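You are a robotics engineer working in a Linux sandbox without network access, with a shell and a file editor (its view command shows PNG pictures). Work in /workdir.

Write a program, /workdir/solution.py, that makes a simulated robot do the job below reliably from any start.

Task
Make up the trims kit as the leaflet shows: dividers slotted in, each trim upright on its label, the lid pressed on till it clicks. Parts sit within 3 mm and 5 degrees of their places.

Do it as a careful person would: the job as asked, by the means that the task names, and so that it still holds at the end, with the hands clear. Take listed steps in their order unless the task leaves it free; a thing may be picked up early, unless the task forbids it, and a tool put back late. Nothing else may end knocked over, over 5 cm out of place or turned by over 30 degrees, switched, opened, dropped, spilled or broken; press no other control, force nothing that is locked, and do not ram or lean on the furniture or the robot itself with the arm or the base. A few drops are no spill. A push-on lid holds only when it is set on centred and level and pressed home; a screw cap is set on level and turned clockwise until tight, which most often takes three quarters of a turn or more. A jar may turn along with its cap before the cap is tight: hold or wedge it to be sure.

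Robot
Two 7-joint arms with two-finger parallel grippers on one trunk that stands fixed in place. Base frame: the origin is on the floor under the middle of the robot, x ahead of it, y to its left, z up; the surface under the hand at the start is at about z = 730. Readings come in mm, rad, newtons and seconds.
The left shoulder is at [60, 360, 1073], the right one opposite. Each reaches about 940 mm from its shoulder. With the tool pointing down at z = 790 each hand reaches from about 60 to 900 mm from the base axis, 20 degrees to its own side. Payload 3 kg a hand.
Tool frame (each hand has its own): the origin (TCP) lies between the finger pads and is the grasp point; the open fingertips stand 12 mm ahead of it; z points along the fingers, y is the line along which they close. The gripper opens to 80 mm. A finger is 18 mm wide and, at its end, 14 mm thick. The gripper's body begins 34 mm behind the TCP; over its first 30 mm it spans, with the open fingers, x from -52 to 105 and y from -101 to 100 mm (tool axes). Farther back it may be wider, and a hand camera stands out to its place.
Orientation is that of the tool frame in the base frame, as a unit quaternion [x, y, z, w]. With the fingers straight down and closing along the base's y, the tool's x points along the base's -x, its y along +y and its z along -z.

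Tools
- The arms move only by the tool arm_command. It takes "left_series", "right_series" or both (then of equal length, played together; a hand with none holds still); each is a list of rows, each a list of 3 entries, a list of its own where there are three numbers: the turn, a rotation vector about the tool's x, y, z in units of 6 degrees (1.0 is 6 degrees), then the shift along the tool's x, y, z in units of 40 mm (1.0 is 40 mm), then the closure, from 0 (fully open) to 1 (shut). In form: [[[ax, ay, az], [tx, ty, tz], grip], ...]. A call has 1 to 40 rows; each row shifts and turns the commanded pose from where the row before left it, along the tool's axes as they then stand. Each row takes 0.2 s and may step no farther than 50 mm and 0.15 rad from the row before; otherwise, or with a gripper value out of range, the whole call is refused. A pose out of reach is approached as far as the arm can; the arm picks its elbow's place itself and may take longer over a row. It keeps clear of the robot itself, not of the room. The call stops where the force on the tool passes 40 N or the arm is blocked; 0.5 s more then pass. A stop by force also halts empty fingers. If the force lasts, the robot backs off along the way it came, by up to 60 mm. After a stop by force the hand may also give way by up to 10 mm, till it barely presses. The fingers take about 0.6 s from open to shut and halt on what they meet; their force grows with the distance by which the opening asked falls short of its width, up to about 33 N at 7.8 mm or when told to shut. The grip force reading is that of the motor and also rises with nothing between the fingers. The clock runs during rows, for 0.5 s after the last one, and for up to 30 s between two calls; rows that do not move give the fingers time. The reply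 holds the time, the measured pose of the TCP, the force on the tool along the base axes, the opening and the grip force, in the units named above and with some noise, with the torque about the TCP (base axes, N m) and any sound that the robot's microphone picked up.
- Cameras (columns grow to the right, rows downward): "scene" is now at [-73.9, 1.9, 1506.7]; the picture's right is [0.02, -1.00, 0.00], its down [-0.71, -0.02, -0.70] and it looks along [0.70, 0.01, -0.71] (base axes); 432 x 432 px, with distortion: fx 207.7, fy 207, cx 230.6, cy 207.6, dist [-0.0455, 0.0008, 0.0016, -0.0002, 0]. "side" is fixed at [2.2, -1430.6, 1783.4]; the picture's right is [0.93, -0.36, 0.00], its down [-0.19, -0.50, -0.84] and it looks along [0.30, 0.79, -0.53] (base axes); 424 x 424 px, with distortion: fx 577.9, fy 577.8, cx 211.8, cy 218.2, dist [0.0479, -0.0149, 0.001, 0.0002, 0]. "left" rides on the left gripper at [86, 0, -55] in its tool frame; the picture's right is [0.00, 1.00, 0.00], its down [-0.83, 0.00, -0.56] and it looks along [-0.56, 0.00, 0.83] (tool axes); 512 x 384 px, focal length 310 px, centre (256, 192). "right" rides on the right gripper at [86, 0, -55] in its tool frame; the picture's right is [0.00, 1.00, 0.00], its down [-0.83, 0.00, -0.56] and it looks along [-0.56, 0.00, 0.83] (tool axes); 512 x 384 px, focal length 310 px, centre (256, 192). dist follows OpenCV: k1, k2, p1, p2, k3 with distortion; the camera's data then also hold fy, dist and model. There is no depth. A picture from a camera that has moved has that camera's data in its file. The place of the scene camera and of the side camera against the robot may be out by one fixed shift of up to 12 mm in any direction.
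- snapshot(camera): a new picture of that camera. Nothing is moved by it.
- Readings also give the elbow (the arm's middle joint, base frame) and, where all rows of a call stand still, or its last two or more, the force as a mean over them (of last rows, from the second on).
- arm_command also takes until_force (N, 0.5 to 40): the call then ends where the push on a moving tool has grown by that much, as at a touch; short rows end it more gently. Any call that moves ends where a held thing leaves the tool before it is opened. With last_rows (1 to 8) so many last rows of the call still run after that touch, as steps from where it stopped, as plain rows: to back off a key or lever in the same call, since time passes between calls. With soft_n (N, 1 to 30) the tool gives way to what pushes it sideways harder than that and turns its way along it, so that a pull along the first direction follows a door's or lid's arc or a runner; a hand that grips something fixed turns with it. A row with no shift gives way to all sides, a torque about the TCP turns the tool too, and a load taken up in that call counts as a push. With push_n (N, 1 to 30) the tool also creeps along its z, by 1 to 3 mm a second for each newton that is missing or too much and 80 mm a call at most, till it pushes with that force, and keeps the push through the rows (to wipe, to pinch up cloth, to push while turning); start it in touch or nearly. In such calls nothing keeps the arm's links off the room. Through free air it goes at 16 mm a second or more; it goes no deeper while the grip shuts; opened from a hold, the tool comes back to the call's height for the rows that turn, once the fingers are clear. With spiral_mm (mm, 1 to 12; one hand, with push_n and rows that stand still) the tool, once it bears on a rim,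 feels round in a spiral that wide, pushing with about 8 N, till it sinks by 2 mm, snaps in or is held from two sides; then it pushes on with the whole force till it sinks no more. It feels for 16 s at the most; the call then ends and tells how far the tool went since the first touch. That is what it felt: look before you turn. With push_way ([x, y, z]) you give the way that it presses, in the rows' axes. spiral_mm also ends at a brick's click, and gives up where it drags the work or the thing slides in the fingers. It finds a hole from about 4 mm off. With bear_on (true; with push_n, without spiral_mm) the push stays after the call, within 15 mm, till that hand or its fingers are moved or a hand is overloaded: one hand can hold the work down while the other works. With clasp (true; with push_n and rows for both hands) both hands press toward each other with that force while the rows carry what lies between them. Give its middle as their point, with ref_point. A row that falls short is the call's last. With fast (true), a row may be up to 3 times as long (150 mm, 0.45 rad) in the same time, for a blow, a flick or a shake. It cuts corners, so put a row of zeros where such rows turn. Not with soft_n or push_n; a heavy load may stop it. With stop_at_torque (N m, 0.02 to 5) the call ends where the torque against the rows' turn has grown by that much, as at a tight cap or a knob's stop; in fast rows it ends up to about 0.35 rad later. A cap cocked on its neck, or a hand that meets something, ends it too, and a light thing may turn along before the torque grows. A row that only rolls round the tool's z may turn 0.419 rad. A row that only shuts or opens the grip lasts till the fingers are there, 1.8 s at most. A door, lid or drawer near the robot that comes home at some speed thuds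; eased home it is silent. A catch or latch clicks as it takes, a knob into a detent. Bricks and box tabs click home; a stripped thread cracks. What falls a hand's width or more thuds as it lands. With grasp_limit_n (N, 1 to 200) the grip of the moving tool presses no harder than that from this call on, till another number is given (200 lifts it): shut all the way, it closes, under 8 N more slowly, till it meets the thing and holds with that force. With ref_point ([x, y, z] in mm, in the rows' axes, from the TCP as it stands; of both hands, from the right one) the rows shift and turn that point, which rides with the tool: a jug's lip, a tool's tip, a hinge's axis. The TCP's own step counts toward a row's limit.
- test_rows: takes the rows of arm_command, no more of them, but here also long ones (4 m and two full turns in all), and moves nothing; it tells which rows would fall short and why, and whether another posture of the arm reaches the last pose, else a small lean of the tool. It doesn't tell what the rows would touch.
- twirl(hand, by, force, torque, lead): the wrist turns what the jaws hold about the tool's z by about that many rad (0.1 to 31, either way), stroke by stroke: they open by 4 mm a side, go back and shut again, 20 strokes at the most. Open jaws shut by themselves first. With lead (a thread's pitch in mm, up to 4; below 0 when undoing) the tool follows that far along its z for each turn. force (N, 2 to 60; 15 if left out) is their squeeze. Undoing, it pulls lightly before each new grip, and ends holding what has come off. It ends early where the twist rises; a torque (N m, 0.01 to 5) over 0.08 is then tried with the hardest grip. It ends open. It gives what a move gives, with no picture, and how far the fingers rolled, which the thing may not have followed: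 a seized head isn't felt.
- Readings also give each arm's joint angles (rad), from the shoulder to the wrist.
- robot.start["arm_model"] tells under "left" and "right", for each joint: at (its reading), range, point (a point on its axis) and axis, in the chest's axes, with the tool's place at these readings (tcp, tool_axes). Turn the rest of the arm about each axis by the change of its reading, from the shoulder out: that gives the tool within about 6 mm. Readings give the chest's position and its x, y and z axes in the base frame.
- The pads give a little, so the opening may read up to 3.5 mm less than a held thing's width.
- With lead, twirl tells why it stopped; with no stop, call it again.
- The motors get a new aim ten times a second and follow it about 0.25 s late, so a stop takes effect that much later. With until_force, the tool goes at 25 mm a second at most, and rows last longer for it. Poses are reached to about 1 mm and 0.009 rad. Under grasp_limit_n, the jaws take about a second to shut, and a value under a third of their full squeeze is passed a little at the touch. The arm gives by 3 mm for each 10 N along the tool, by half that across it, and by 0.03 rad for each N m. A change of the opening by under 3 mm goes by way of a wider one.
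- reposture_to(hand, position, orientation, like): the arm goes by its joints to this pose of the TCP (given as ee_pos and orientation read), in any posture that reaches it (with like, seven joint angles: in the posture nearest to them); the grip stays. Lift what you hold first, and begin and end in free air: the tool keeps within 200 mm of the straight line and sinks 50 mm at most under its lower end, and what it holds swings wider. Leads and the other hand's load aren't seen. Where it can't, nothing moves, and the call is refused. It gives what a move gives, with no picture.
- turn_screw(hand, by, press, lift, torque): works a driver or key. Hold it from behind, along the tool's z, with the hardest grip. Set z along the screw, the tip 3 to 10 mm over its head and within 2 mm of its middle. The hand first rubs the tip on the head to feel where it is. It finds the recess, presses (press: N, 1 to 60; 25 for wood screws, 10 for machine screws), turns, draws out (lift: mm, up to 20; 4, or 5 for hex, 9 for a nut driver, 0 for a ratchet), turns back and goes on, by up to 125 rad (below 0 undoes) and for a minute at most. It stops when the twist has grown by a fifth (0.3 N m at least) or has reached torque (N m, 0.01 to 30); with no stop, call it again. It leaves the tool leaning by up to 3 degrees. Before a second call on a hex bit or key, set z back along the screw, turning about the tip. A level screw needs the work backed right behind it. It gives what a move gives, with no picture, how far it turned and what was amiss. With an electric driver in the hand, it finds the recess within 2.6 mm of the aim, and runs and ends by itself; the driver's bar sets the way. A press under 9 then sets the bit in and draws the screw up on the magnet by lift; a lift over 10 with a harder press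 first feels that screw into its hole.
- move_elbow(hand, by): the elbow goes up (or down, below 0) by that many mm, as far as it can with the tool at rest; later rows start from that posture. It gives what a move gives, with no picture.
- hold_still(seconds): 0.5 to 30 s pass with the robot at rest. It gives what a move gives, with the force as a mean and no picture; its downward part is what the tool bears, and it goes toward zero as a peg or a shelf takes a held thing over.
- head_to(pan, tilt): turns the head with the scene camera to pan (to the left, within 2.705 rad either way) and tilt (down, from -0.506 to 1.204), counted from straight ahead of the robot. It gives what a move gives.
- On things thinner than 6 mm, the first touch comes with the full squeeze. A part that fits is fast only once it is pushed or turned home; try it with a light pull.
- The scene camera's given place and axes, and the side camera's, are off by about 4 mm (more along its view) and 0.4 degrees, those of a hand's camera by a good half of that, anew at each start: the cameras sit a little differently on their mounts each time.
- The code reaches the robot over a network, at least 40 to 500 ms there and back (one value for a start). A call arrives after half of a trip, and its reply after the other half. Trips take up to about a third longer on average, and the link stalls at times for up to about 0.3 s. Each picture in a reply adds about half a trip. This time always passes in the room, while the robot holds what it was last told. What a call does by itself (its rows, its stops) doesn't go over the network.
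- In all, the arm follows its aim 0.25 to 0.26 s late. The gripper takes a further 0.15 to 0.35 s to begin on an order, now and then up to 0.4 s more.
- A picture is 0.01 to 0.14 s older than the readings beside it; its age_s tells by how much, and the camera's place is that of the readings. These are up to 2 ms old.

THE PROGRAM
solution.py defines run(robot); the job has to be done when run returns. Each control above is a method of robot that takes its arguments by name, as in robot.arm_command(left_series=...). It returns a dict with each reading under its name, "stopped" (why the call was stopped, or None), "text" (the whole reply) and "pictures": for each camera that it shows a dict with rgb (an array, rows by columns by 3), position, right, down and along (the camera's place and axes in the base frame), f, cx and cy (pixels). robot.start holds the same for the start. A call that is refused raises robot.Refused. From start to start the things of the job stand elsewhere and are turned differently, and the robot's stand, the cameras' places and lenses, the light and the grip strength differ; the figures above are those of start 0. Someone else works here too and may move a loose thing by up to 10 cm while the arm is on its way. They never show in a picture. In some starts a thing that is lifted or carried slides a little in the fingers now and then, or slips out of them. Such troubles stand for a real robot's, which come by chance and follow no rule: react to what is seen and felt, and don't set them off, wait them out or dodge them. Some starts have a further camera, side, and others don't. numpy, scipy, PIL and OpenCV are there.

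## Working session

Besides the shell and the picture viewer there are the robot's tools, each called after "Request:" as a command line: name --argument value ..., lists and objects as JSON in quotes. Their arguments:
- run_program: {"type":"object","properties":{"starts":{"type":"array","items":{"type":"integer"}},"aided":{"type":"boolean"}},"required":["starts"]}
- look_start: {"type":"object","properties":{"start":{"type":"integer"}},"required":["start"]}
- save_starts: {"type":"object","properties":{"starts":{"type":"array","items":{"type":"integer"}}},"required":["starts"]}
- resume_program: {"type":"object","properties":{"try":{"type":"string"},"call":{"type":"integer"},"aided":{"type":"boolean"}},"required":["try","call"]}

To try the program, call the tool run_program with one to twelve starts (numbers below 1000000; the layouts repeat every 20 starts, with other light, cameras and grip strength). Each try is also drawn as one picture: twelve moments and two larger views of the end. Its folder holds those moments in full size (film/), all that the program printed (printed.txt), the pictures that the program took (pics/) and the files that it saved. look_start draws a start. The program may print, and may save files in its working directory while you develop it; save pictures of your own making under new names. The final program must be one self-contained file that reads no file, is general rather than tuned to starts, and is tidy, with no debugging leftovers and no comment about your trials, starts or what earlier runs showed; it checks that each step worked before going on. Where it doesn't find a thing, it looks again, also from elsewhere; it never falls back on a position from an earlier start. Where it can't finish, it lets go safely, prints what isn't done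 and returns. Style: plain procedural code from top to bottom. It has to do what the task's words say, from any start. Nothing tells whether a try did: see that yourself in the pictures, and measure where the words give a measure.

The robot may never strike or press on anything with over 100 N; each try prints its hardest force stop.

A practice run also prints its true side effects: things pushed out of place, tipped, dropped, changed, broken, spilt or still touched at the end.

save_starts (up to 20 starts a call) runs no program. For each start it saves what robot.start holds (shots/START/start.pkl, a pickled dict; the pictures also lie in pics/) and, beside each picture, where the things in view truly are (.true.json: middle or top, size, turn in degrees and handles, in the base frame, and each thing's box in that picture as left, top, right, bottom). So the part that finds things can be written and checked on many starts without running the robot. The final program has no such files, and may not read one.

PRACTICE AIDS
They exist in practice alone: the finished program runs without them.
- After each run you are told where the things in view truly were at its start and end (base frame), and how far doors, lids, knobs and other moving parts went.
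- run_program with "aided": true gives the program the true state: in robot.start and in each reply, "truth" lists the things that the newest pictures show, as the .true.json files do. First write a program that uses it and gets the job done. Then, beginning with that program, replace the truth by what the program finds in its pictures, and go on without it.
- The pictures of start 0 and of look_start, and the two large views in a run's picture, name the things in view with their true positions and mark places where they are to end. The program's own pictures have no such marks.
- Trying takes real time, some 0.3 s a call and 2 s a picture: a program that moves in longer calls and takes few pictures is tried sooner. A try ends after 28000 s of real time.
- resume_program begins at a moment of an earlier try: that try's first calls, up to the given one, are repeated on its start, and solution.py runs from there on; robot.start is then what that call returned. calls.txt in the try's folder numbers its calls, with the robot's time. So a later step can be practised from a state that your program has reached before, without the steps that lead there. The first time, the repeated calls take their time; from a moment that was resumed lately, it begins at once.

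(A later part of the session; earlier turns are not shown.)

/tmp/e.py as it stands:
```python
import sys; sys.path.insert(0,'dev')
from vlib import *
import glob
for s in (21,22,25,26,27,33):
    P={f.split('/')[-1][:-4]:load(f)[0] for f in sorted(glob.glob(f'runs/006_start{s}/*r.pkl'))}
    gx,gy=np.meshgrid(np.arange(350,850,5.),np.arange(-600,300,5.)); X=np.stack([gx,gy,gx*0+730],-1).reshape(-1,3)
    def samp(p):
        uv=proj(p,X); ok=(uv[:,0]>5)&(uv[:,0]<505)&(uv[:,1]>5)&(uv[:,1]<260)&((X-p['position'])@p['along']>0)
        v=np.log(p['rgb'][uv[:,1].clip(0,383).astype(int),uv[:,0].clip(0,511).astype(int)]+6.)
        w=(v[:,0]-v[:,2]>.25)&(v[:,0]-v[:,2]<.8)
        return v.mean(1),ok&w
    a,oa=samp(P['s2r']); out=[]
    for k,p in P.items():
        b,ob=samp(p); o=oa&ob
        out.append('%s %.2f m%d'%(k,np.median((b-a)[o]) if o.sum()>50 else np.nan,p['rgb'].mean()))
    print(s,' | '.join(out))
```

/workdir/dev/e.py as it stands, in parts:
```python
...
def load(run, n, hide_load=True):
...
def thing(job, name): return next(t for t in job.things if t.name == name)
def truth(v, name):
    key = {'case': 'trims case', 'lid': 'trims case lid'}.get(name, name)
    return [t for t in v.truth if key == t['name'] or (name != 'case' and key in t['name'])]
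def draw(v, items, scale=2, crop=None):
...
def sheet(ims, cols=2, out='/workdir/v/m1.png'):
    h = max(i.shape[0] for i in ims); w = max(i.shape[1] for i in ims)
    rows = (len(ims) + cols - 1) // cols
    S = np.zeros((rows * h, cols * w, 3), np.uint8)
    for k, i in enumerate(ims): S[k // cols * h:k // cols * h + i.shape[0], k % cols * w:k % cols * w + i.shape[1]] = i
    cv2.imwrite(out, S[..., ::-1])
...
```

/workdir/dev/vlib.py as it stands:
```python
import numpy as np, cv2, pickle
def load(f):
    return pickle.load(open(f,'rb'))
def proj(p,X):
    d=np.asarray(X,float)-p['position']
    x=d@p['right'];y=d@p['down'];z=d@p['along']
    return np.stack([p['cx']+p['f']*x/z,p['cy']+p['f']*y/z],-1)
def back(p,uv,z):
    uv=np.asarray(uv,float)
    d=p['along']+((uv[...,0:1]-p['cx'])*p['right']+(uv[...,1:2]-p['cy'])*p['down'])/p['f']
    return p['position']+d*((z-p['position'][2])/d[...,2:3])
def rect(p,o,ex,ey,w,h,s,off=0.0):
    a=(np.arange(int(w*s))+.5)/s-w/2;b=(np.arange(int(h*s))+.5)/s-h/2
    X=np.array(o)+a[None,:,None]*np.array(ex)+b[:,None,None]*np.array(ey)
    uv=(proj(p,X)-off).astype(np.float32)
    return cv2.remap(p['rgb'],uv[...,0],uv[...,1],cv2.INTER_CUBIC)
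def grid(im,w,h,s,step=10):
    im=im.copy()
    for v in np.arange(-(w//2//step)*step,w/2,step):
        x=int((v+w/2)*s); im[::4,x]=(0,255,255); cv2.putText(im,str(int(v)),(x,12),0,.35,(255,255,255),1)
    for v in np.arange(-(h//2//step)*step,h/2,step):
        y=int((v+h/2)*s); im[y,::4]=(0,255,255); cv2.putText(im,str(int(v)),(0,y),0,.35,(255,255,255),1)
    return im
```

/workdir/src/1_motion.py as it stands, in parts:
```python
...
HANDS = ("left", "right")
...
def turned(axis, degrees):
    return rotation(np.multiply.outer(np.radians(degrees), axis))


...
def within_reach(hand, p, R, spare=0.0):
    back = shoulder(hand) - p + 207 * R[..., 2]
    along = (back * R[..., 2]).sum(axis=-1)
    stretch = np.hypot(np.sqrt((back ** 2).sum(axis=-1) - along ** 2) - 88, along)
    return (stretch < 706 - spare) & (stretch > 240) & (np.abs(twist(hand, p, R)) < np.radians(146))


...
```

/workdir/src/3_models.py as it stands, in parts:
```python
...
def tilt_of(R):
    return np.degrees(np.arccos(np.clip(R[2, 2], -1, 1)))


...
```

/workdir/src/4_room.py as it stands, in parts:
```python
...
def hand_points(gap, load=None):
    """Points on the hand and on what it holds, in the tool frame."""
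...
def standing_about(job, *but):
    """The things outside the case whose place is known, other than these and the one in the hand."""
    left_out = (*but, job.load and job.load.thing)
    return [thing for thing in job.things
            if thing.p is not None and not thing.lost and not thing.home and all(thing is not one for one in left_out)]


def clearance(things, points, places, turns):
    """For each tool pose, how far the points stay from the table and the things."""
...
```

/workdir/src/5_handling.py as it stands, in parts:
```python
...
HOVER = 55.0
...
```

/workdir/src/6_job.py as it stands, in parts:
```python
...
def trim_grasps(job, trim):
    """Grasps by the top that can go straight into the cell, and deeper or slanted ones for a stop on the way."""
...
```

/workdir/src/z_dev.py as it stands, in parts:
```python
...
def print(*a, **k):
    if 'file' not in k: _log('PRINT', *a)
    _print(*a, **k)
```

```bash
cd /workdir; sed -n '1,8p;22,200p' runs/014_start10/log.txt | cut -c1-170 | head -75
```

```text
   28  see case [1, 2] True [531.1   1.9 756. ] tilt 0 yaw -19.3 ['e0.69 t0.60 s2.40', 'e0.39 t0.22 s1.95 x'] ERR [0.1 0.9 0. ] tilt 0 yaw -19.0
   28  see leaflet [1, 2] True [946.7   9.6 844. ] tilt 28 yaw -0.3 ['e1.23 t0.38 s1.69', 'e0.84 t0.49 s0.60'] 
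   72  mount {'left': [3.75, 0.65, -3.0, 0.04, 0.11, -0.06], 'right': [1.04, 0.15, 0.41, 0.15, -0.13, -0.05]} [530.7   1.2 756. ]
   72  see leaflet [1, 2] True [945.   10.2 844. ] tilt 28 yaw 0.1 ['e1.02 t0.37 s1.70'] 
   72  see lid [1, 2] True [ 793.8 -430.2  749.4] tilt 2 yaw -106.8 ['e0.68 t0.82 s1.77', 'e0.56 t0.78 s1.77'] ERR [-0.2 -0.2  0.4] tilt 3 yaw -107.0
   72  see long divider [1, 2] True [ 557.9 -304.8  758. ] tilt 0 yaw -90.1 ['e0.59 t0.67 s2.01', 'e0.23 t0.60 s1.73 x'] ERR [-0.1  0.2  0. ] tilt 0 yaw -90.0
   72  see short divider [1, 2] True [ 621.1 -365.1  758. ] tilt 0 yaw 89.8 ['e0.71 t0.77 s1.11', 'e0.56 t0.80 s2.77'] ERR [ 0.1 -0.1  0. ] tilt 0 yaw -90.0
   72  see short divider [1, 2] True [ 650.8 -244.9  758. ] tilt 0 yaw 90.2 ['e0.56 t0.80 s2.77'] ERR [-0.2  0.1  0. ] tilt 0 yaw -90.0
   72  SLOT_DIVIDER long divider cpu 54 wall 237
   72   plan 4 ('right', array([ 557.9, -304.8,  773. ]), 'lean 0 gap 11 cost 7', '')
  109   see long divider [19] True [ 558.1 -305.1  758. ] tilt 0 yaw -90.1 ['e0.96 t0.61 s0.50'] ERR [ 0.1 -0.1  0. ] tilt 0 yaw -90.0
  109   plan 4 ('right', array([ 558.1, -305.1,  773. ]), 'lean 0 gap 11 cost 7', '')
  121   held long divider 2.5 [-0.2  0.  15.6] pitch -0.0
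  126   inhand 20 TRUE [-0.2  0.2  0.5] tilt 0
  126   see case [20] True [530.6   0.6 756. ] tilt 0 yaw -19.2 ['e0.71 t0.65 s0.49'] ERR [-0.4 -0.4  0. ] tilt 0 yaw -19.0
  131   stop right [531.3, -0.3, 792.0] [1.3, -0.7, 1.0] gap 2.7
  134   PUT_BACK cpu 55 wall 292
  138    stop right [559.6, -305.0, 780.3] [-1.4, 0.4, -0.1] gap 2.6
  142    let go [ 559.6 -305.   780.3] gap 2.6 -> 11.0
  146  PRINT the long divider does not go into its slot; trying again
  146  SLOT_DIVIDER long divider cpu 55 wall 312
  146   plan 4 ('right', array([ 559.6, -305. ,  779.7]), 'lean 1 gap 17 cost 1', '')
  149   see long divider [21] True [ 559.4 -298.4  764.7] tilt 1 yaw -90.7 ['e0.79 t0.60 s0.51', 'e0.72 t0.59 s0.53'] ERR [-0.6  5.6 -0.3] tilt 3 yaw -91.0
  149   plan 4 ('right', array([ 559.4, -298.4,  779.7]), 'lean 1 gap 17 cost 1', '')
  162   held long divider 2.5 [ 0.2  0.  14.5] pitch -0.1
  166   inhand 22 TRUE [ 6.1  0.6 -0.5] tilt 4
  166   see case [22] True [529.4   0.4 756. ] tilt 0 yaw -19.6 ['e0.92 t0.63 s0.49'] ERR [ 0.4 -0.6  0. ] tilt 0 yaw -19.0
  171   stop right [528.8, 1.3, 791.0] [-0.5, 0.6, 1.1] gap 2.5
  174   PUT_BACK cpu 56 wall 352
  179    stop right [558.1, -299.2, 782.9] [0.2, 0.6, -0.8] gap 2.5
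  182    let go [ 558.1 -299.2  782.9] gap 2.5 -> 17.0
  186  PRINT the long divider does not go into its slot; trying again
  186  SLOT_DIVIDER long divider cpu 56 wall 369
  186   plan 4 ('right', array([ 558.2, -299.5,  783.4]), 'lean 1 gap 17 cost 1', '')
  188   see long divider [23] True [ 556.8 -299.   768.4] tilt 1 yaw -90.6 ['e0.77 t0.60 s0.51'] ERR [-1.2  8.   3.4] tilt 4 yaw -90.0
  188   plan 4 ('right', array([ 556.8, -299. ,  783.4]), 'lean 1 gap 17 cost 1', '')
  200   held long divider 2.6 [ 0.3  0.  14.7] pitch -0.2
  204   inhand 24 TRUE [ 7.6 -0.2  3.8] tilt 4
  204   see case [24] True [533.4  -4.5 756. ] tilt 0 yaw -17.5 ['e0.92 t0.65 s0.48', 'e0.92 t0.65 s0.48'] ERR [ 0.4 -0.5  0. ] tilt 0 yaw -17.0
  210   stop right [531.9, -4.1, 794.3] [-0.6, 0.1, 0.5] gap 2.0
  213   PUT_BACK cpu 57 wall 403
  220    let go [ 558.3 -300.7  782.8] gap 2.4 -> 17.0
  225  PRINT the long divider does not go into its slot; trying again
  225  SLOT_DIVIDER long divider cpu 57 wall 419
  225   plan 4 ('right', array([ 558.4, -300.9,  783.1]), 'lean 1 gap 17 cost 1', '')
  226   see long divider [25] True [ 559.1 -303.4  768.1] tilt 1 yaw -90.8 ['e0.77 t0.60 s0.50', 'e0.78 t0.56 s0.37'] ERR [0.1 5.6 3.1] tilt 3 yaw -91.0
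  226   plan 4 ('right', array([ 559.1, -303.4,  783.1]), 'lean 1 gap 17 cost 1', '')
  239   held long divider 2.5 [-0.  -0.  14.9] pitch 0.1
  243   inhand 26 TRUE [5.  0.  3.2] tilt 3
  243   see case [26] True [533.3  -4.6 756. ] tilt 0 yaw -17.4 ['e0.92 t0.64 s0.47'] ERR [-0.7 -0.6  0. ] tilt 0 yaw -17.0
  248   stop right [534.0, -5.3, 796.4] [-1.6, -0.1, 0.9] gap 2.5
  251   PUT_BACK cpu 58 wall 452
  255    stop right [558.9, -303.4, 783.0] [0.1, 0.1, -0.1] gap 2.5
  259    let go [ 558.9 -303.4  783. ] gap 2.5 -> 17.0
  263  PRINT the long divider does not go into its slot; trying again
  263  SLOT_DIVIDER long divider cpu 58 wall 470
  263   plan 4 ('right', array([ 559.1, -303. ,  783.1]), 'lean 1 gap 17 cost 1', '')
  265   see long divider [27] True [ 557.4 -302.1  768.1] tilt 1 yaw -90.8 ['e0.70 t0.59 s0.50'] ERR [-0.6  4.9  3.1] tilt 4 yaw -91.0
  265   plan 4 ('right', array([ 557.4, -302.1,  783.1]), 'lean 1 gap 17 cost 1', '')
  277   held long divider 2.5 [ 0.9  0.  15.1] pitch -0.2
  281   inhand 28 TRUE [ 4.4 -0.1  4.1] tilt 2
  281   see case [28] True [533.7  -4.7 756. ] tilt 0 yaw -17.5 ['e0.93 t0.64 s0.47'] ERR [-0.3 -0.7  0. ] tilt 0 yaw -17.0
  283   stop right [533.0, -4.3, 795.7] [0.2, 1.3, 0.8] gap 2.5
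  286   PUT_BACK cpu 59 wall 499
  290    stop right [557.8, -302.2, 788.5] [-0.4, -0.5, 0.5] gap 2.5
  293    let go [ 557.8 -302.2  788.5] gap 2.5 -> 17.0
  297  PRINT the long divider does not go into its slot; trying again
  301  PRINT Not done: the long divider is not in place; the short divider is not in place; the short divider is not in place; the short divider is not in place; the need
```

```bash
cd /workdir; awk '/PLACE_TRIM white/{f=1} f' runs/014_start12/log.txt | cut -c1-190 | grep -v -E "see case|inhand|let go| off " | head -70
```

```text
  373  PLACE_TRIM white spool cpu 82 wall 608
  373   plan 1632 ('right', array([468.1, 194.1, 768.9]), 'lean 0 gap 46 cost 0', True)
  380   see white spool [39] True [468.1 193.6 749. ] tilt 0 yaw 121.3 ['e0.94 t0.74 s0.70', 'e0.97 t0.74 s0.70'] ERR [ 0.1 -0.4  0. ] tilt 0 yaw 76.0
  380   plan 1632 ('right', array([468.1, 193.6, 768.9]), 'lean 0 gap 46 cost 0', True)
  392   held white spool 26.5 [-0.5  0.  19.2] pitch -0.4
  392   REPLY ['stopped in row 17 (right hand): the held thing left the tool; the commanded pose is now the measured one']
  392   stop right [573.2, -36.9, 832.6] [0.2, -0.3, -0.3] gap 0.2
  396  PRINT the white spool slipped out of the fingers; trying again
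  396  PLACE_TRIM white spool cpu 86 wall 638
  396   FIND_AGAIN right white spool cpu 86 wall 638
  398    see white spool [40] True [520.1  86.1 749. ] tilt 0 yaw 69.1 ['e0.82 t0.71 s0.72', 'e0.76 t0.71 s0.72'] ERR [0.1 1.1 0. ] tilt 0 yaw 61.0
  398   plan 1632 ('right', array([520.1,  86.1, 768.9]), 'lean 0 gap 46 cost 0', True)
  405   see white spool [41] True [520.2  84.9 749. ] tilt 0 yaw 69.1 ['e0.92 t0.73 s0.70', 'e0.93 t0.74 s0.70'] ERR [ 0.2 -0.1  0. ] tilt 0 yaw 61.0
  405   plan 1632 ('right', array([520.2,  84.9, 768.9]), 'lean 0 gap 46 cost 0', True)
  416   held white spool 27.1 [ 0.6  0.  19.7] pitch 0.0
  435  PLACE_TRIM press stud tin cpu 92 wall 692
  439   plan 1632 ('left', array([860. , 209.7, 762.5]), 'lean 20 gap 52 cost 124', False)
  444   see press stud tin [44] True [863.4 208.4 752. ] tilt 0 yaw 136.2 ['e0.79 t0.82 s0.83', 'e0.80 t0.82 s0.83'] ERR [0.4 0.4 0. ] tilt 0 yaw 128.0
  444   plan 1632 ('left', array([861.1, 209.7, 762.5]), 'lean 20 gap 52 cost 124', False)
  454   held press stud tin 33.0 [ 1.4  0.  10.5] pitch 19.8
  454   SET_DOWN press stud tin cpu 93 wall 710
  456    plan 720 ('left', array([ 548.3, -119.6,  758.4]), 'lean 19 gap 54 cost -66', '')
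  456    REPLY ['stopped in row 16 (left hand): the held thing left the tool; the commanded pose is now the measured one']
  456    stop left [607.5, -58.9, 836.7] [-2.1, -1.8, 0.0] gap 0.0
  461  PRINT the press stud tin slipped out of the fingers; trying again
  461  PLACE_TRIM press stud tin cpu 94 wall 719
  461   FIND_AGAIN right press stud tin cpu 94 wall 719
  468    see press stud tin [46] True [629.  231.9 752. ] tilt 0 yaw 92.5 ['e0.80 t0.51 s0.48', 'e0.79 t0.51 s0.48'] ERR [-77.  228.9   5. ] tilt 89 yaw 160.0
  474   plan 1632 ('left', array([629. , 231.9, 763. ]), 'lean 0 gap 52 cost 108', False)
  479   see press stud tin [47] True [628.1 188.4 744. ] tilt 0 yaw 82.9 ['e0.71 t0.44 s0.83', 'e0.75 t0.45 s0.83'] ERR [-77.9 185.4  -3. ] tilt 89 yaw 160.0
  479   plan 1632 ('left', array([628.1, 188.4, 755. ]), 'lean 0 gap 52 cost 108', False)
  483   see press stud tin [48] False [628.1 188.4 744. ] tilt 0 yaw 82.9 ['e0.11 t0.00 s0.45 x', 'e0.08 t0.00 s0.47 x'] ERR [-77.9 185.4  -3. ] tilt 89 yaw 160.0
  483   FIND_AGAIN left press stud tin cpu 100 wall 747
  486    see press stud tin [49] True [639.6 192.2 733. ] tilt 2 yaw 138.7 ['e0.84 t0.51 s0.84', 'e0.50 t0.62 s0.85'] ERR [-66.4 189.2 -14. ] tilt 89 yaw 160.0
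  486   plan 1584 None
  486  PRINT no hand can get at the press stud tin; trying again
  486  PLACE_TRIM press stud tin cpu 103 wall 753
  486   FIND_AGAIN left press stud tin cpu 103 wall 753
  490    see press stud tin [50] True [638.5 190.4 732.8] tilt 2 yaw 79.7 ['e0.84 t0.51 s0.84', 'e0.30 t0.78 s0.52 x'] ERR [-67.5 187.4 -14.2] tilt 89 yaw 160.0
  490   plan 1584 None
  490  PRINT no hand can get at the press stud tin; trying again
  490  PLACE_TRIM press stud tin cpu 106 wall 760
  490   FIND_AGAIN left press stud tin cpu 106 wall 761
  494    see press stud tin [51] True [638.6 191.2 733.2] tilt 2 yaw 156.9 ['e0.83 t0.51 s0.84', 'e0.48 t0.66 s0.85'] ERR [-67.4 188.2 -13.8] tilt 89 yaw 160.0
  494   plan 1584 None
  494  PRINT no hand can get at the press stud tin; trying again
  494  PLACE_TRIM press stud tin cpu 109 wall 768
  494   FIND_AGAIN left press stud tin cpu 109 wall 768
  498    see press stud tin [52] True [707.   -3.5 742. ] tilt 25 yaw -156.7 ['e0.48 t0.63 s0.85', 'e0.33 t0.78 s0.45 x'] ERR [ 1.  -6.5 -5. ] tilt 89 yaw 160.0
  498   plan 1080 None
  498  PRINT no hand can get at the press stud tin; trying again
  498  PLACE_TRIM orange button pot cpu 111 wall 775
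  498   plan 1632 ('left', array([569.4, 356.4, 755. ]), 'lean 0 gap 52 cost 100', False)
  503   see orange button pot [53] True [569.6 356.9 748. ] tilt 0 yaw -30.7 ['e0.68 t0.45 s0.83', 'e0.73 t0.44 s0.83'] ERR [-0.4  0.9  0. ] tilt 0 yaw 4.0
  503   plan 1632 ('left', array([569.6, 356.9, 755. ]), 'lean 0 gap 52 cost 100', False)
  514   held orange button pot 32.8 [ 0.5 -0.   7.3] pitch 0.0
  514   SET_DOWN orange button pot cpu 113 wall 795
  516    plan 144 ('left', array([550.2, -90.4, 755.3]), 'lean 0 gap 54 cost -59', '')
  523    stop left [550.6, -89.8, 755.1] [-0.5, 0.0, 0.4] gap 32.8
  529  PLACE_TRIM orange button pot cpu 115 wall 815
  535   plan 1632 ('right', array([550.3, -89.3, 770.8]), 'lean 0 gap 52 cost 0', True)
  540   see orange button pot [56] True [549.8 -90.5 748. ] tilt 0 yaw -59.7 ['e0.70 t0.47 s0.83', 'e0.75 t0.45 s0.83'] ERR [-1.2 -0.5  0. ] tilt 0 yaw -11.0
  540   plan 1632 ('right', array([549.8, -90.5, 771. ]), 'lean 0 gap 52 cost 0', True)
  550   held orange button pot 32.7 [ 0. -0. 23.] pitch -0.1
  568  PLACE_TRIM size label roll cpu 119 wall 865
  568   plan 1632 ('right', array([458.7,  53.4, 766. ]), 'lean 0 gap 52 cost 0', True)
  574   see size label roll [59] True [458.9  52.9 745. ] tilt 0 yaw 70.4 ['e0.94 t0.71 s0.68', 'e0.97 t0.71 s0.68'] ERR [-0.1 -0.1  0. ] tilt 0 yaw -141.0
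  574   plan 1632 ('right', array([458.9,  52.9, 766. ]), 'lean 0 gap 52 cost 0', True)
  585   held size label roll 32.2 [-0.2  0.  21. ] pitch 0.2
  604  PLACE_TRIM elastic roll cpu 123 wall 916
```

```bash
cd /workdir; awk '/CHECK_TRIMS/{f=1} f' runs/014_start14/log.txt | cut -c1-190 | head -60; echo; awk '/PRESS_LID/{f=1} f' runs/014_start13/log.txt | cut -c1-190 | head -70
```

```text
  718  CHECK_TRIMS case cpu 103 wall 1012
  723   see case [59] True [654.9  22.  756. ] tilt 0 yaw 37.2 ['e0.91 t0.51 s0.76'] ERR [-0.1  0.   0. ] tilt 0 yaw 37.0
  723   off needle tube [59] [-0.  -0.8  0. ] ERR [-0.4  0.6  0.5] tilt 0 yaw -91.0
  723   off blue spool [59] [ 0.5 -0.3  0. ] ERR [-0.7  0.1  0. ] tilt 0 yaw -124.0
  723   off red spool [59] [ 0.9 -0.5  0. ] ERR [ 0.1 -0.   0. ] tilt 0 yaw -153.0
  723   off white spool [59] [ 0.  -0.4  0. ] ERR [-0.5 -0.8  0. ] tilt 0 yaw 92.0
  723   off press stud tin [59] [ 1.3 -0.6  0. ] ERR [-0.3 -0.2  0. ] tilt 0 yaw -58.0
  723   off orange button pot [59] [ 1.3 -0.4  0. ] ERR [-0.1  0.1  0. ] tilt 0 yaw 47.0
  723   off size label roll [59] [-0.1  0.2  0. ] ERR [-0.1 -0.2  0. ] tilt 0 yaw -85.0
  723   off elastic roll [59] [-0.6 -0.   0. ] ERR [-0.4 -0.3  0. ] tilt 0 yaw -55.0
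  723  PRESS_LID_ON lid cpu 104 wall 1018
  728   plan 390 ('right', array([ 805.6, -296.4,  763.5]), 'lean 0 gap 32 cost 0', '')
  734   see lid [60] True [ 805.3 -296.8  752. ] tilt 0 yaw 89.7 ['e0.63 t0.80 s0.39', 'e0.69 t0.80 s0.39'] ERR [0.3 0.2 0. ] tilt 0 yaw -90.0
  734   plan 390 ('right', array([ 805.3, -296.8,  763.5]), 'lean 0 gap 32 cost 0', '')
  747   held lid 15.8 [-0.1 -0.  11.7] pitch 0.0
  752   inhand 61 [-0.1 -0.  11.7] pitch 0.0 SEEN [ 1.7 -0.   2. ] -0.1 m0.85 TAKEN gap 15.6 TRUE [-0.2  0.4  4.2] tilt 0
  752   see case [61] True [655.   21.8 756. ] tilt 0 yaw 37.0 ['e0.61 t0.34 s0.39'] ERR [-0.  -0.2  0. ] tilt 0 yaw 37.0
  758   stop right [655.9, 22.5, 806.5] [0.0, -0.3, -0.8] gap 15.6
  762   inhand 62 [ 1.6 -0.  13.7] pitch -0.1 SEEN [-0.1 -0.2  0. ] 0.3 m0.88  gap 15.6 TRUE [-1.8  0.1  2.1] tilt 1
  762   see case [62] True [655.   22.3 756. ] tilt 0 yaw 37.0 ['e0.61 t0.35 s0.40'] ERR [-1.   0.3  0. ] tilt 0 yaw 37.0
  767   stop right [656.0, 22.9, 806.4] [-0.5, -0.5, 0.1] gap 15.6
  771   inhand 63 [ 1.6 -0.  13.7] pitch -0.1 SEEN [ 0.4 -0.  -0.1] 0.4 m0.84  gap 15.6 TRUE [-2.2 -0.   2.5] tilt 1
  771   see case [63] True [655.2  22.5 756. ] tilt 0 yaw 37.0 ['e0.62 t0.34 s0.40'] ERR [-0.8 -0.5  0. ] tilt 0 yaw 37.0
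  775   stop right [656.2, 23.6, 806.8] [-1.0, -0.9, -1.0] gap 15.6
  779   inhand 64 [ 1.6 -0.  13.7] pitch -0.1 SEEN [-0.  -0.1 -0.1] 0.4 m0.86  gap 15.6 TRUE [-1.6 -0.3  2.3] tilt 1
  779   see case [64] True [655.8  23.4 756. ] tilt 0 yaw 36.9 ['e0.61 t0.37 s0.40'] ERR [-0.2  0.4  0. ] tilt 0 yaw 37.0
  784   stop right [656.7, 24.1, 808.4] [-0.2, -0.3, 0.4] gap 15.6
  788   inhand 65 [ 1.6 -0.  13.7] pitch -0.1 SEEN [ 0.2  0.1 -0. ] 0.6 m0.85  gap 15.6 TRUE [-2.3  0.1  2.6] tilt 0
  788   see case [65] True [655.5  22.8 756. ] tilt 0 yaw 37.0 ['e0.52 t0.35 s0.40'] ERR [-0.5 -0.2  0. ] tilt 0 yaw 37.0
  794   stop right [657.6, 25.0, 811.5] [1.1, 0.2, -1.3] gap 15.6
  797   inhand 66 [ 1.6 -0.  13.7] pitch -0.1 SEEN [0.4 0.1 3.5] 0.4 m0.87 TAKEN gap 15.6 TRUE [-1.7  0.3  6.1] tilt 1
  797   see case [66] True [657.6  24.8 756. ] tilt 0 yaw 37.0 ['e0.68 t0.36 s0.39', 'e0.68 t0.33 s0.39'] ERR [-0.4 -0.2  0. ] tilt 0 yaw 37.0
  803   stop right [657.8, 25.1, 810.0] [-0.4, -0.4, -1.0] gap 15.6
  808   inhand 67 [ 2.   0.1 17.2] pitch 0.3 SEEN [ 0.1 -0.   0.3] 0.3 m0.89  gap 15.6 TRUE [-2.   0.2  2.6] tilt 1
  808   see case [67] True [657.6  25.  756. ] tilt 0 yaw 37.0 ['e0.73 t0.37 s0.42'] ERR [-0.4  0.   0. ] tilt 0 yaw 37.0
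  813   stop right [658.0, 26.3, 810.0] [-0.8, -3.2, 1.0] gap 15.6
  817   inhand 68 [ 2.   0.1 17.2] pitch 0.3 SEEN [1.8 0.1 0.3] 0.3 m0.89  gap 15.6 TRUE [-2.3 -0.3  3.4] tilt 1
  817   see case [68] True [657.7  26.  756. ] tilt 0 yaw 36.9 ['e0.66 t0.35 s0.42'] ERR [-0.3 -0.   0. ] tilt 0 yaw 37.0
  823   stop right [659.7, 25.7, 810.0] [-3.4, -0.8, 1.6] gap 15.6
  825   PUT_BACK cpu 111 wall 1192
  825    REPLY ['stopped in row 8 (right hand): the held thing left the tool; the commanded pose is now the measured one']
  825    stop right [703.1, -69.5, 835.7] [0.5, -2.3, -1.1] gap 0.0
  828  PRINT the lid slipped out of the fingers; trying again
  828  PRESS_LID_ON lid cpu 111 wall 1197
  828   FIND_AGAIN right lid cpu 111 wall 1197
  831    see lid [69] True [728.8 -62.4 752. ] tilt 0 yaw 34.2 ['e0.44 t0.70 s0.63', 'e0.42 t0.69 s0.64'] ERR [  0.8   7.6 -22. ] tilt 19 yaw -146.0
  831   plan 390 ('right', array([728.8, -62.4, 765. ]), 'lean 3 gap 32 cost 15', '')
  836   see lid [70] True [740.2 -58.5 744. ] tilt 1 yaw 34.4 ['e0.45 t0.67 s0.39', 'e0.45 t0.65 s0.39'] ERR [ 12.2  11.5 -30. ] tilt 19 yaw -146.0
  836   plan 390 ('right', array([740.3, -58.6, 755.5]), 'lean 1 gap 32 cost 0', '')
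  840   see lid [71] True [738.1 -59.1 744. ] tilt 0 yaw 34.3 ['e0.42 t0.67 s0.39', 'e0.47 t0.68 s0.38'] ERR [ 10.1  10.9 -30. ] tilt 19 yaw -146.0
  840   plan 390 ('right', array([738.1, -59.1, 755.5]), 'lean 0 gap 32 cost 0', '')
  843   stop right [738.7, -59.6, 792.2] [0.2, -0.3, 1.8] gap 31.8
  846  PRINT the fingers met something on the way to the lid; trying again
  846  PRESS_LID_ON lid cpu 114 wall 1222
  846   plan 390 ('right', array([738.1, -59.1, 755.5]), 'lean 0 gap 32 cost 0', '')
  848   see lid [72] True [740.5 -59.8 744. ] tilt 0 yaw 34.8 ['e0.38 t0.68 s0.39', 'e0.41 t0.68 s0.38'] ERR [ 12.5  10.2 -30. ] tilt 19 yaw -146.0
  848   plan 390 ('right', array([740.5, -59.8, 755.5]), 'lean 0 gap 32 cost 0', '')
  851   stop right [740.7, -60.2, 791.9] [0.3, 0.3, 1.8] gap 32.0
  854  PRINT the fingers met something on the way to the lid; trying again
  854  PRESS_LID_ON lid cpu 115 wall 1235

  566  PRESS_LID_ON lid cpu 100 wall 867
  571   plan 390 ('right', array([ 814.2, -371.7,  762. ]), 'lean 2 gap 32 cost 0', '')
  576   see lid [58] True [ 812.3 -373.   752.3] tilt 1 yaw 20.9 ['e0.58 t0.81 s0.39', 'e0.46 t0.83 s0.39'] ERR [-1.7 -1.   2.3] tilt 3 yaw -159.0
  576   plan 390 ('right', array([ 812.5, -372.8,  763.8]), 'lean 1 gap 32 cost 0', '')
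  587   held lid 15.5 [-0.1 -0.  12.2] pitch -0.2
  593   inhand 59 [-0.1 -0.  12.2] pitch -0.2 SEEN [ 1.4 -0.6 -4.2] 0.1 m0.76 TAKEN gap 15.5 TRUE [-1.9  0.3  2.4] tilt 2
  593   see case [59] True [658.5  11.  756. ] tilt 0 yaw -37.7 ['e0.55 t0.33 s0.40'] ERR [0.5 0.  0. ] tilt 0 yaw -38.0
  597   stop right [657.6, 10.0, 805.0] [0.9, -0.4, 1.9] gap 15.5
  600   inhand 60 [ 1.3 -0.6  8. ] pitch -0.1 SEEN [1.5 0.3 3.5] 0.8 m0.77 TAKEN gap 15.5 TRUE [-4.   0.3  6. ] tilt 2
  600   see case [60] True [655.6  10.7 756. ] tilt 0 yaw -37.7 ['e0.62 t0.32 s0.37', 'e0.62 t0.32 s0.37'] ERR [-0.4 -0.3  0. ] tilt 0 yaw -38.0
  605   stop right [653.7, 13.0, 807.1] [-1.1, -0.4, 0.0] gap 15.5
  608   inhand 61 [ 2.9 -0.3 11.6] pitch 0.7 SEEN [-1.6  0.1  0.1] 0.5 m0.89  gap 15.5 TRUE [-4.2  0.   3.2] tilt 0
  608   see case [61] True [655.7  10.9 756. ] tilt 0 yaw -37.7 ['e0.62 t0.34 s0.41'] ERR [-0.3 -0.1  0. ] tilt 0 yaw -38.0
  610   stop right [653.6, 12.9, 806.9] [-0.3, -0.4, -0.8] gap 15.5
  613   inhand 62 [ 2.9 -0.3 11.6] pitch 0.7 SEEN [-1.6  0.1  0.1] 0.6 m0.87  gap 15.5 TRUE [-5.2  0.7  2.6] tilt 0
  613   see case [62] True [655.9  10.6 756. ] tilt 0 yaw -37.6 ['e0.64 t0.35 s0.41'] ERR [ 0.9 -0.4  0. ] tilt 0 yaw -38.0
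  617   stop right [653.4, 12.1, 806.9] [0.0, 1.1, -0.9] gap 15.5
  620   inhand 63 [ 2.9 -0.3 11.6] pitch 0.7 SEEN [-2.   0.   0.5] 0.6 m0.90  gap 15.5 TRUE [-5.2  0.6  3.3] tilt 0
  620   see case [63] True [655.8  11.  756. ] tilt 0 yaw -37.8 ['e0.58 t0.33 s0.42'] ERR [-0.2  0.   0. ] tilt 0 yaw -38.0
  624   stop right [655.0, 11.9, 807.1] [0.0, -1.0, 0.8] gap 15.5
  628   inhand 64 [ 2.9 -0.3 11.6] pitch 0.7 SEEN [-1.   0.1  0.1] 0.6 m0.90  gap 15.5 TRUE [-4.7  0.7  3.9] tilt 0
  628   see case [64] True [656.1  11.5 756. ] tilt 0 yaw -37.7 ['e0.50 t0.31 s0.39'] ERR [1.1 0.5 0. ] tilt 0 yaw -38.0
  632   stop right [652.3, 13.6, 806.6] [-0.9, 1.2, -0.7] gap 15.5
  636   inhand 65 [ 2.9 -0.3 11.6] pitch 0.7 SEEN [-1.7  0.1  0.4] 0.8 m0.86  gap 15.5 TRUE [-5.5  0.5  2.6] tilt 0
  636   see case [65] True [655.8  10.8 756. ] tilt 0 yaw -37.6 ['e0.63 t0.33 s0.41'] ERR [ 0.8 -0.2  0. ] tilt 0 yaw -38.0
  640   stop right [655.0, 14.0, 807.0] [-0.8, -0.7, -1.2] gap 15.5
  643   inhand 66 [ 2.9 -0.3 11.6] pitch 0.7 SEEN [-1.8  0.2  0.3] 0.5 m0.87  gap 15.5 TRUE [-4.9  0.5  3.5] tilt 0
  643   see case [66] True [656.2  12.4 756. ] tilt 0 yaw -38.3 ['e0.63 t0.33 s0.41'] ERR [0.2 0.4 0. ] tilt 0 yaw -38.0
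  647   stop right [652.6, 11.9, 807.1] [0.8, 0.9, 0.6] gap 15.5
  649   PUT_BACK cpu 106 wall 1032
  654    JOINTS right [-0.028, 0.998, 0.014, 1.206, -0.023, 0.965, -0.367] short [-1.9 -2.2 -4.2]
  654    stop right [812.8, -373.0, 767.3] [-0.2, -0.1, -0.6] gap 15.5
  657    let go [ 812.8 -373.   767.3] gap 15.5 -> 32.0
  660  PRINT the lid does not click on; trying again
  660  PRESS_LID_ON lid cpu 106 wall 1049
  660   plan 390 ('right', array([ 810.4, -374.3,  767.3]), 'lean 1 gap 32 cost 0', '')
  662   see lid [67] True [ 811.9 -374.2  753.3] tilt 2 yaw 21.3 ['e0.55 t0.81 s0.39', 'e0.53 t0.81 s0.39'] ERR [-2.1 -2.2  3.3] tilt 3 yaw -159.0
  662   plan 390 ('right', array([ 812.1, -373.9,  764.8]), 'lean 2 gap 32 cost 0', '')
  672   held lid 15.7 [-0.7  0.  11.1] pitch 0.0
  672   REPLY ['stopped in row 9 (right hand): the held thing left the tool; the commanded pose is now the measured one']
  672   stop right [803.7, -349.6, 836.6] [-0.9, 1.3, 0.9] gap 0.0
  675  PRINT the lid slipped out of the fingers; trying again
  675  PRESS_LID_ON lid cpu 107 wall 1067
  675   FIND_AGAIN right lid cpu 107 wall 1067
  677    see lid [68] True [ 815.3 -375.6  751.2] tilt 2 yaw -157.5 ['e0.60 t0.81 s0.63', 'e0.50 t0.82 s0.63'] ERR [-0.7 -0.6  1.2] tilt 3 yaw -158.0
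  677   plan 390 ('right', array([ 815.7, -375.8,  762.7]), 'lean 2 gap 32 cost 0', '')
  682   see lid [69] True [ 816.2 -375.3  749.5] tilt 3 yaw -157.7 ['e0.54 t0.81 s0.39', 'e0.39 t0.82 s0.39'] ERR [ 0.2 -0.3 -0.5] tilt 3 yaw -158.0
  682   plan 390 ('right', array([ 816.6, -375.7,  761. ]), 'lean 3 gap 32 cost 0', '')
  691   held lid 16.6 [-0.1 -0.  10.7] pitch -0.2
  691   REPLY ['stopped in row 14 (right hand): the held thing left the tool; the commanded pose is now the measured one']
  691   stop right [765.6, -250.2, 834.9] [0.0, 0.6, 0.1] gap 0.0
  695  PRINT the lid slipped out of the fingers; trying again
  695  PRESS_LID_ON lid cpu 109 wall 1089
  695   FIND_AGAIN right lid cpu 109 wall 1089
  697    see lid [70] True [ 767.4 -266.5  752. ] tilt 0 yaw 56.2 ['e0.63 t0.78 s0.59', 'e0.70 t0.76 s0.57'] ERR [ 0.4 -0.5  0. ] tilt 0 yaw -124.0
  697   plan 390 ('right', array([ 767.4, -266.5,  763.5]), 'lean 0 gap 32 cost 0', '')
  702   see lid [71] True [ 766.9 -267.1  752.7] tilt 1 yaw 55.7 ['e0.63 t0.83 s0.39', 'e0.53 t0.82 s0.39'] ERR [-0.1 -1.1  0.7] tilt 0 yaw -124.0
  702   plan 390 ('right', array([ 766.7, -267.1,  764.2]), 'lean 1 gap 32 cost 0', '')
  711   held lid 15.7 [-0.1  0.  11.9] pitch 0.0
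  716   inhand 72 [-0.1  0.  11.9] pitch 0.0 SEEN [-0.1  0.1 -0.9] 0.5 m0.75  gap 15.7 TRUE [-0.5  0.6  1. ] tilt 1
  716   see case [72] True [654.7  10.9 756. ] tilt 0 yaw -37.4 ['e0.61 t0.32 s0.41'] ERR [ 0.7 -0.1  0. ] tilt 0 yaw -37.0
  720   stop right [655.4, 11.1, 804.1] [-0.4, 0.0, -0.7] gap 15.7
  723   REPLY ['heard: snap']
  723   stop right [654.9, 10.2, 801.9] [0.2, 0.5, -0.3] gap 15.7
  725   let go [654.9  10.2 801.9] gap 15.7 -> 40.0
  734  PRINT The kit is made up and the lid has clicked on.
```

```bash
cd /workdir; python3 dev/e.py 014_start10 19 20 21 17; awk '$2>118 && $2<146' runs/014_start10/calls.txt; grep -h -E "stop right|stop left" runs/01[24]*/log.txt | head -0; for d in runs/01[24]_*; do awk '/SLOT_DIVIDER long/{f=1} f&&/stop/{print FILENAME, $0; exit}' $d/log.txt; done | cut -c1-150
```

```text
49 119.0 s arm_command
50 121.3 s arm_command
51 126.1 s arm_command
52 126.5 s snapshot
53 128.0 s arm_command
54 129.1 s arm_command
55 130.2 s arm_command
56 131.3 s arm_command
57 134.4 s arm_command
58 138.5 s arm_command
59 141.9 s arm_command
60 143.4 s arm_command
runs/012_start0/log.txt   114   stop right [681.5, 21.6, 771.3] [-0.3, -0.4, -0.3] gap 2.5
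runs/012_start1/log.txt   112   stop right [678.3, -41.3, 770.7] [1.0, -0.1, 0.8] gap 2.7
runs/012_start2/log.txt   115   stop right [691.7, -205.0, 771.0] [0.5, -0.5, 0.0] gap 2.6
runs/012_start5/log.txt   111   stop right [727.4, -208.3, 770.7] [0.4, 0.5, 0.0] gap 2.6
runs/012_start6/log.txt   121   stop right [428.3, -88.2, 770.8] [-0.9, -0.6, 1.0] gap 2.3
runs/012_start7/log.txt   133   stop right [643.4, -91.6, 770.6] [0.5, 0.3, 0.6] gap 2.8
runs/012_start8/log.txt   126   stop right [637.2, -132.9, 771.1] [0.0, 0.1, 0.7] gap 2.5
runs/012_start9/log.txt   113   stop right [605.3, 43.7, 771.2] [-0.3, -0.5, 0.9] gap 2.6
runs/014_start10/log.txt   131   stop right [531.3, -0.3, 792.0] [1.3, -0.7, 1.0] gap 2.7
runs/014_start11/log.txt   111   stop right [487.8, -190.4, 770.9] [-0.1, -0.1, 1.0] gap 2.8
runs/014_start12/log.txt   106   stop right [715.2, -155.8, 775.5] [0.0, -1.2, 1.3] gap 2.6
runs/014_start13/log.txt   116   stop right [657.2, 11.2, 770.9] [0.5, 0.5, 0.8] gap 2.4
runs/014_start14/log.txt   152   stop right [653.4, 22.4, 770.8] [0.4, 0.0, 0.5] gap 3.0
runs/014_start15/log.txt   110   stop right [458.9, -80.9, 771.4] [-0.9, -0.1, 1.8] gap 2.9
runs/014_start3/log.txt   138   stop right [679.7, -105.6, 772.0] [-0.2, 0.1, 0.5] gap 2.8
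runs/014_start4/log.txt   125   stop right [480.7, -253.5, 772.0] [-0.3, -0.4, -0.5] gap 2.7
```

View /workdir/v/m1.png

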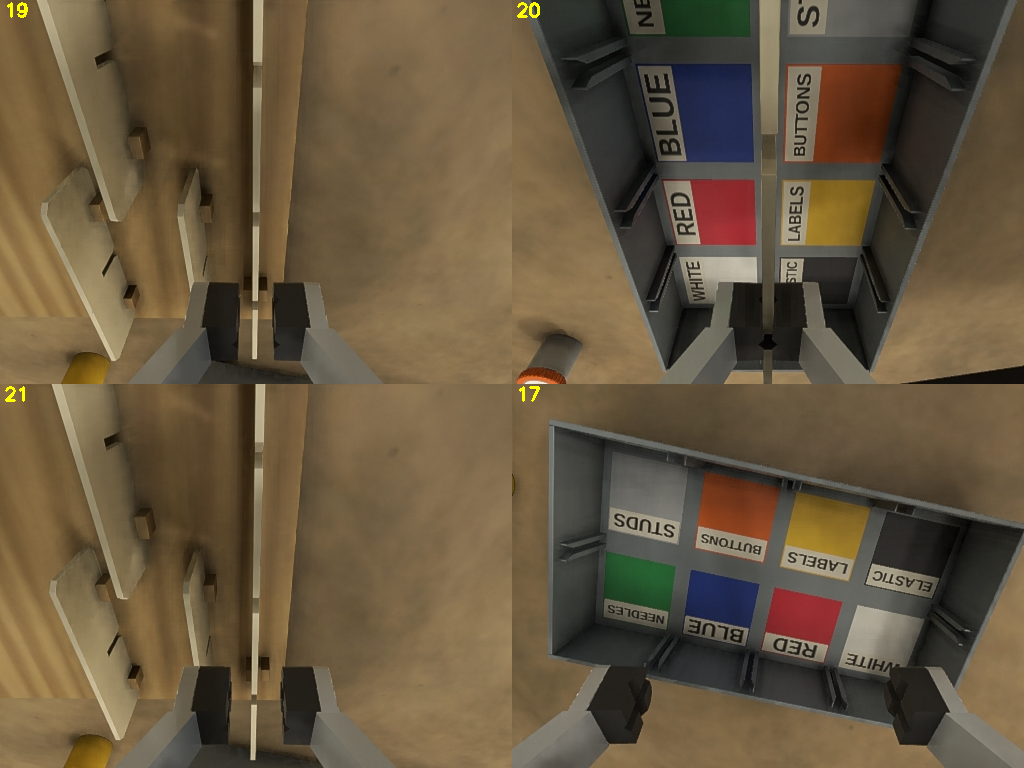

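```bash
cd /workdir; grep -A8 "PLACE_TRIM elastic" runs/014_start12/log.txt | cut -c1-200 | head -14; grep "see elastic" runs/014_start12/log.txt | head -2 | cut -c1-200; python3 dev/e.py 014_start12 46 47 49 52
```

```text
  604  PLACE_TRIM elastic roll cpu 123 wall 916
  604   plan 1632 None
  604  PRINT no hand can get at the elastic roll; trying again
  604  PLACE_TRIM elastic roll cpu 123 wall 916
  604   FIND_AGAIN right elastic roll cpu 123 wall 916
  607    see elastic roll [62] True [840.  -4. 745.] tilt 0 yaw 15.8 ['e0.98 t0.64 s0.69', 'e0.80 t0.64 s0.68'] ERR [-0. -0.  0.] tilt 0 yaw -83.0
  607   plan 1632 None
  607  PRINT no hand can get at the elastic roll; trying again
  607  PLACE_TRIM elastic roll cpu 124 wall 921
  607   FIND_AGAIN right elastic roll cpu 124 wall 921
  608    see elastic roll [63] True [840.5  -3.8 745. ] tilt 0 yaw 164.8 ['e1.01 t0.64 s0.69', 'e0.82 t0.65 s0.68'] ERR [0.5 0.2 0. ] tilt 0 yaw -83.0
  608   plan 1632 None
  608  PRINT no hand can get at the elastic roll; trying again
  608  PLACE_TRIM elastic roll cpu 125 wall 924
   58  see elastic roll [1, 2] True [839.9  -4.5 745. ] tilt 0 yaw -114.4 ['e0.89 t0.64 s2.09', 'e0.90 t0.64 s2.09'] ERR [-0.1 -0.5  0. ] tilt 0 yaw -83.0
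  607    see elastic roll [62] True [840.  -4. 745.] tilt 0 yaw 15.8 ['e0.98 t0.64 s0.69', 'e0.80 t0.64 s0.68'] ERR [-0. -0.  0.] tilt 0 yaw -83.0
```

View /workdir/v/m1.png

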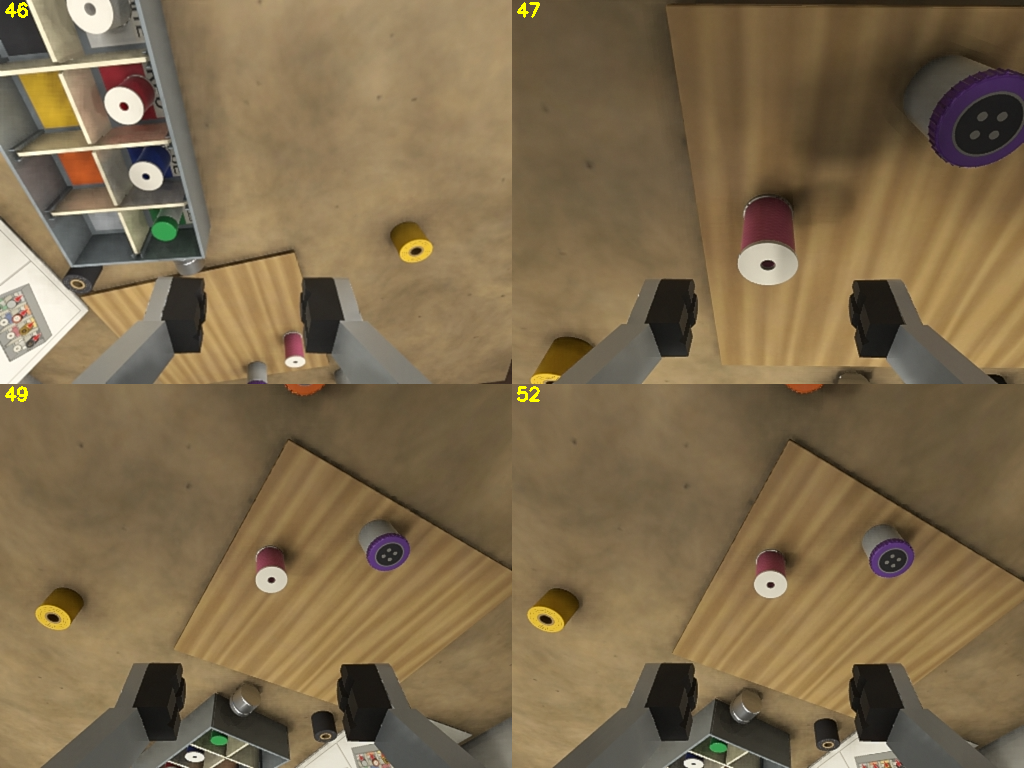

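```bash
cd /workdir; cat > /tmp/a.py <<'EOF'
import sys; sys.path.insert(0,'/workdir/dev')
from e import *
job,v=load('014_start12',62); t=thing(job,'elastic roll')
opts=trim_grasps(job,t)
places,turns,gaps=(np.array([getattr(o,k) for o in opts]) for k in ('p','R','gap'))
for hand in HANDS:
    ok=np.array([hand in o.hands for o in opts])&within_reach(hand,places,turns)&within_reach(hand,places-HOVER*turns[...,2],turns)
    print(hand,ok.sum(), 'min lean', min(tilt_of(-R) for R in turns[ok]))
    rows=[]
    for i in np.flatnonzero(ok):
        r={o.name:clearance([o],hand_points(gaps[i]),places[i:i+1],turns[i:i+1])[0] for o in standing_about(job,t)}
        k=min(r,key=r.get); rows.append((r[k],k,tilt_of(-turns[i]),turns[i][:,0],turns[i][:,2],places[i]))
    for r in sorted(rows,key=lambda r:-r[0])[:6]: print(r)
print(job.leaflet.p, job.case.p)
EOF
python3 /tmp/a.py
```

```text
left 114 min lean 29.999999999999993
(np.float32(-4.323181), 'case', np.float64(37.99999999999999), array([-0.4,  0.7, -0.6]), array([ 0.3, -0.5, -0.8]), array([837.5,  -0.3, 755.3]))
(np.float32(-4.323181), 'case', np.float64(37.99999999999999), array([-0.4,  0.7, -0.6]), array([ 0.3, -0.5, -0.8]), array([837.5,  -0.3, 755.3]))
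(np.float32(-7.144043), 'case', np.float64(37.99999999999999), array([ 0.8, -0. ,  0.6]), array([ 0.6, -0. , -0.8]), array([835. ,  -4.5, 755.3]))
(np.float32(-7.144043), 'case', np.float64(37.99999999999999), array([ 0.8, -0. ,  0.6]), array([ 0.6, -0. , -0.8]), array([835. ,  -4.5, 755.3]))
(np.float32(-7.626953), 'case', np.float64(29.999999999999993), array([ 0.8, -0.4,  0.5]), array([ 0.4, -0.2, -0.9]), array([836.5,  -2.5, 755.9]))
(np.float32(-7.626953), 'case', np.float64(29.999999999999993), array([ 0.8, -0.4,  0.5]), array([ 0.4, -0.2, -0.9]), array([836.5,  -2.5, 755.9]))
right 142 min lean 29.999999999999964
(np.float32(1.1901685), 'case', np.float64(29.999999999999993), array([0.8, 0.2, 0.5]), array([ 0.5,  0.1, -0.9]), array([836.1,  -5.6, 755.9]))
(np.float32(1.1901685), 'case', np.float64(29.999999999999993), array([0.8, 0.2, 0.5]), array([ 0.5,  0.1, -0.9]), array([836.1,  -5.6, 755.9]))
(np.float32(-2.2346191), 'case', np.float64(29.999999999999993), array([0.8, 0.2, 0.5]), array([ 0.5,  0.1, -0.9]), array([838. ,  -5. , 752.5]))
(np.float32(-2.2346191), 'case', np.float64(29.999999999999993), array([0.8, 0.2, 0.5]), array([ 0.5,  0.1, -0.9]), array([838. ,  -5. , 752.5]))
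(np.float32(-3.210746), 'case', np.float64(29.999999999999993), array([ 0.9, -0. ,  0.5]), array([ 0.5, -0. , -0.9]), array([835.9,  -4.5, 755.9]))
(np.float32(-3.210746), 'case', np.float64(29.999999999999993), array([ 0.9, -0. ,  0.5]), array([ 0.5, -0. , -0.9]), array([835.9,  -4.5, 755.9]))
[ 996.2 -140.   844. ] [ 713.1 -158.3  756. ]
```

```bash
cd /workdir; grep -h "" /dev/null; for d in runs/01[24]_*; do awk -v d=$(basename $d) '/PRESS_LID/{f=1} f&&/see lid/{s=s" "$4} f&&/inhand/{h=h" "$3} END{print d, "hover",s, "inhand",h}' $d/log.txt; done; cat > /tmp/a.py <<'EOF'
import sys; sys.path.insert(0,'/workdir/dev')
from e import *
ims=[]
for run,n in (('014_start14',60),('014_start14',61),('014_start13',58),('014_start14',69)):
    job,v=load(run,n,False); t=job.lid; tr=truth(v,'lid')[0]
    R=turned(Z,tr['yaw']); p=np.array(tr['centre'],float)
    ims+= [draw(v,[(t.shape,p,R,(0,255,255))] if n!=69 else [],2)]
sheet(ims,2)
print(tr)
EOF
python3 /tmp/a.py
```

```text
012_start0 hover  [56] [57] [58] [59] inhand  60
012_start1 hover  [58] inhand  59
012_start2 hover  [73] [74] inhand  75 76
012_start5 hover  [66] inhand  67
012_start6 hover  [69] inhand  70
012_start7 hover  [63] inhand  64
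012_start8 hover  [70] inhand  71
012_start9 hover  [54] inhand  55
014_start10 hover  inhand 
014_start11 hover  [55] inhand  56
014_start12 hover  inhand 
014_start13 hover  [58] [67] [68] [69] [70] [71] inhand  59 60 61 62 63 64 65 66 72
014_start14 hover  [60] [69] [70] [71] [72] [73] [74] inhand  61 62 63 64 65 66 67 68
014_start15 hover  [57] inhand  58
014_start3 hover  [79] inhand  80
014_start4 hover  [60] inhand  61
{'name': 'trims case lid', 'centre': [728.0, -70.0, 774.0], 'size': [255.0, 143.0, 28.0], 'yaw': -146.0, 'tilt': 19, 'foot_top_z': [736.0, 811.0]}
```

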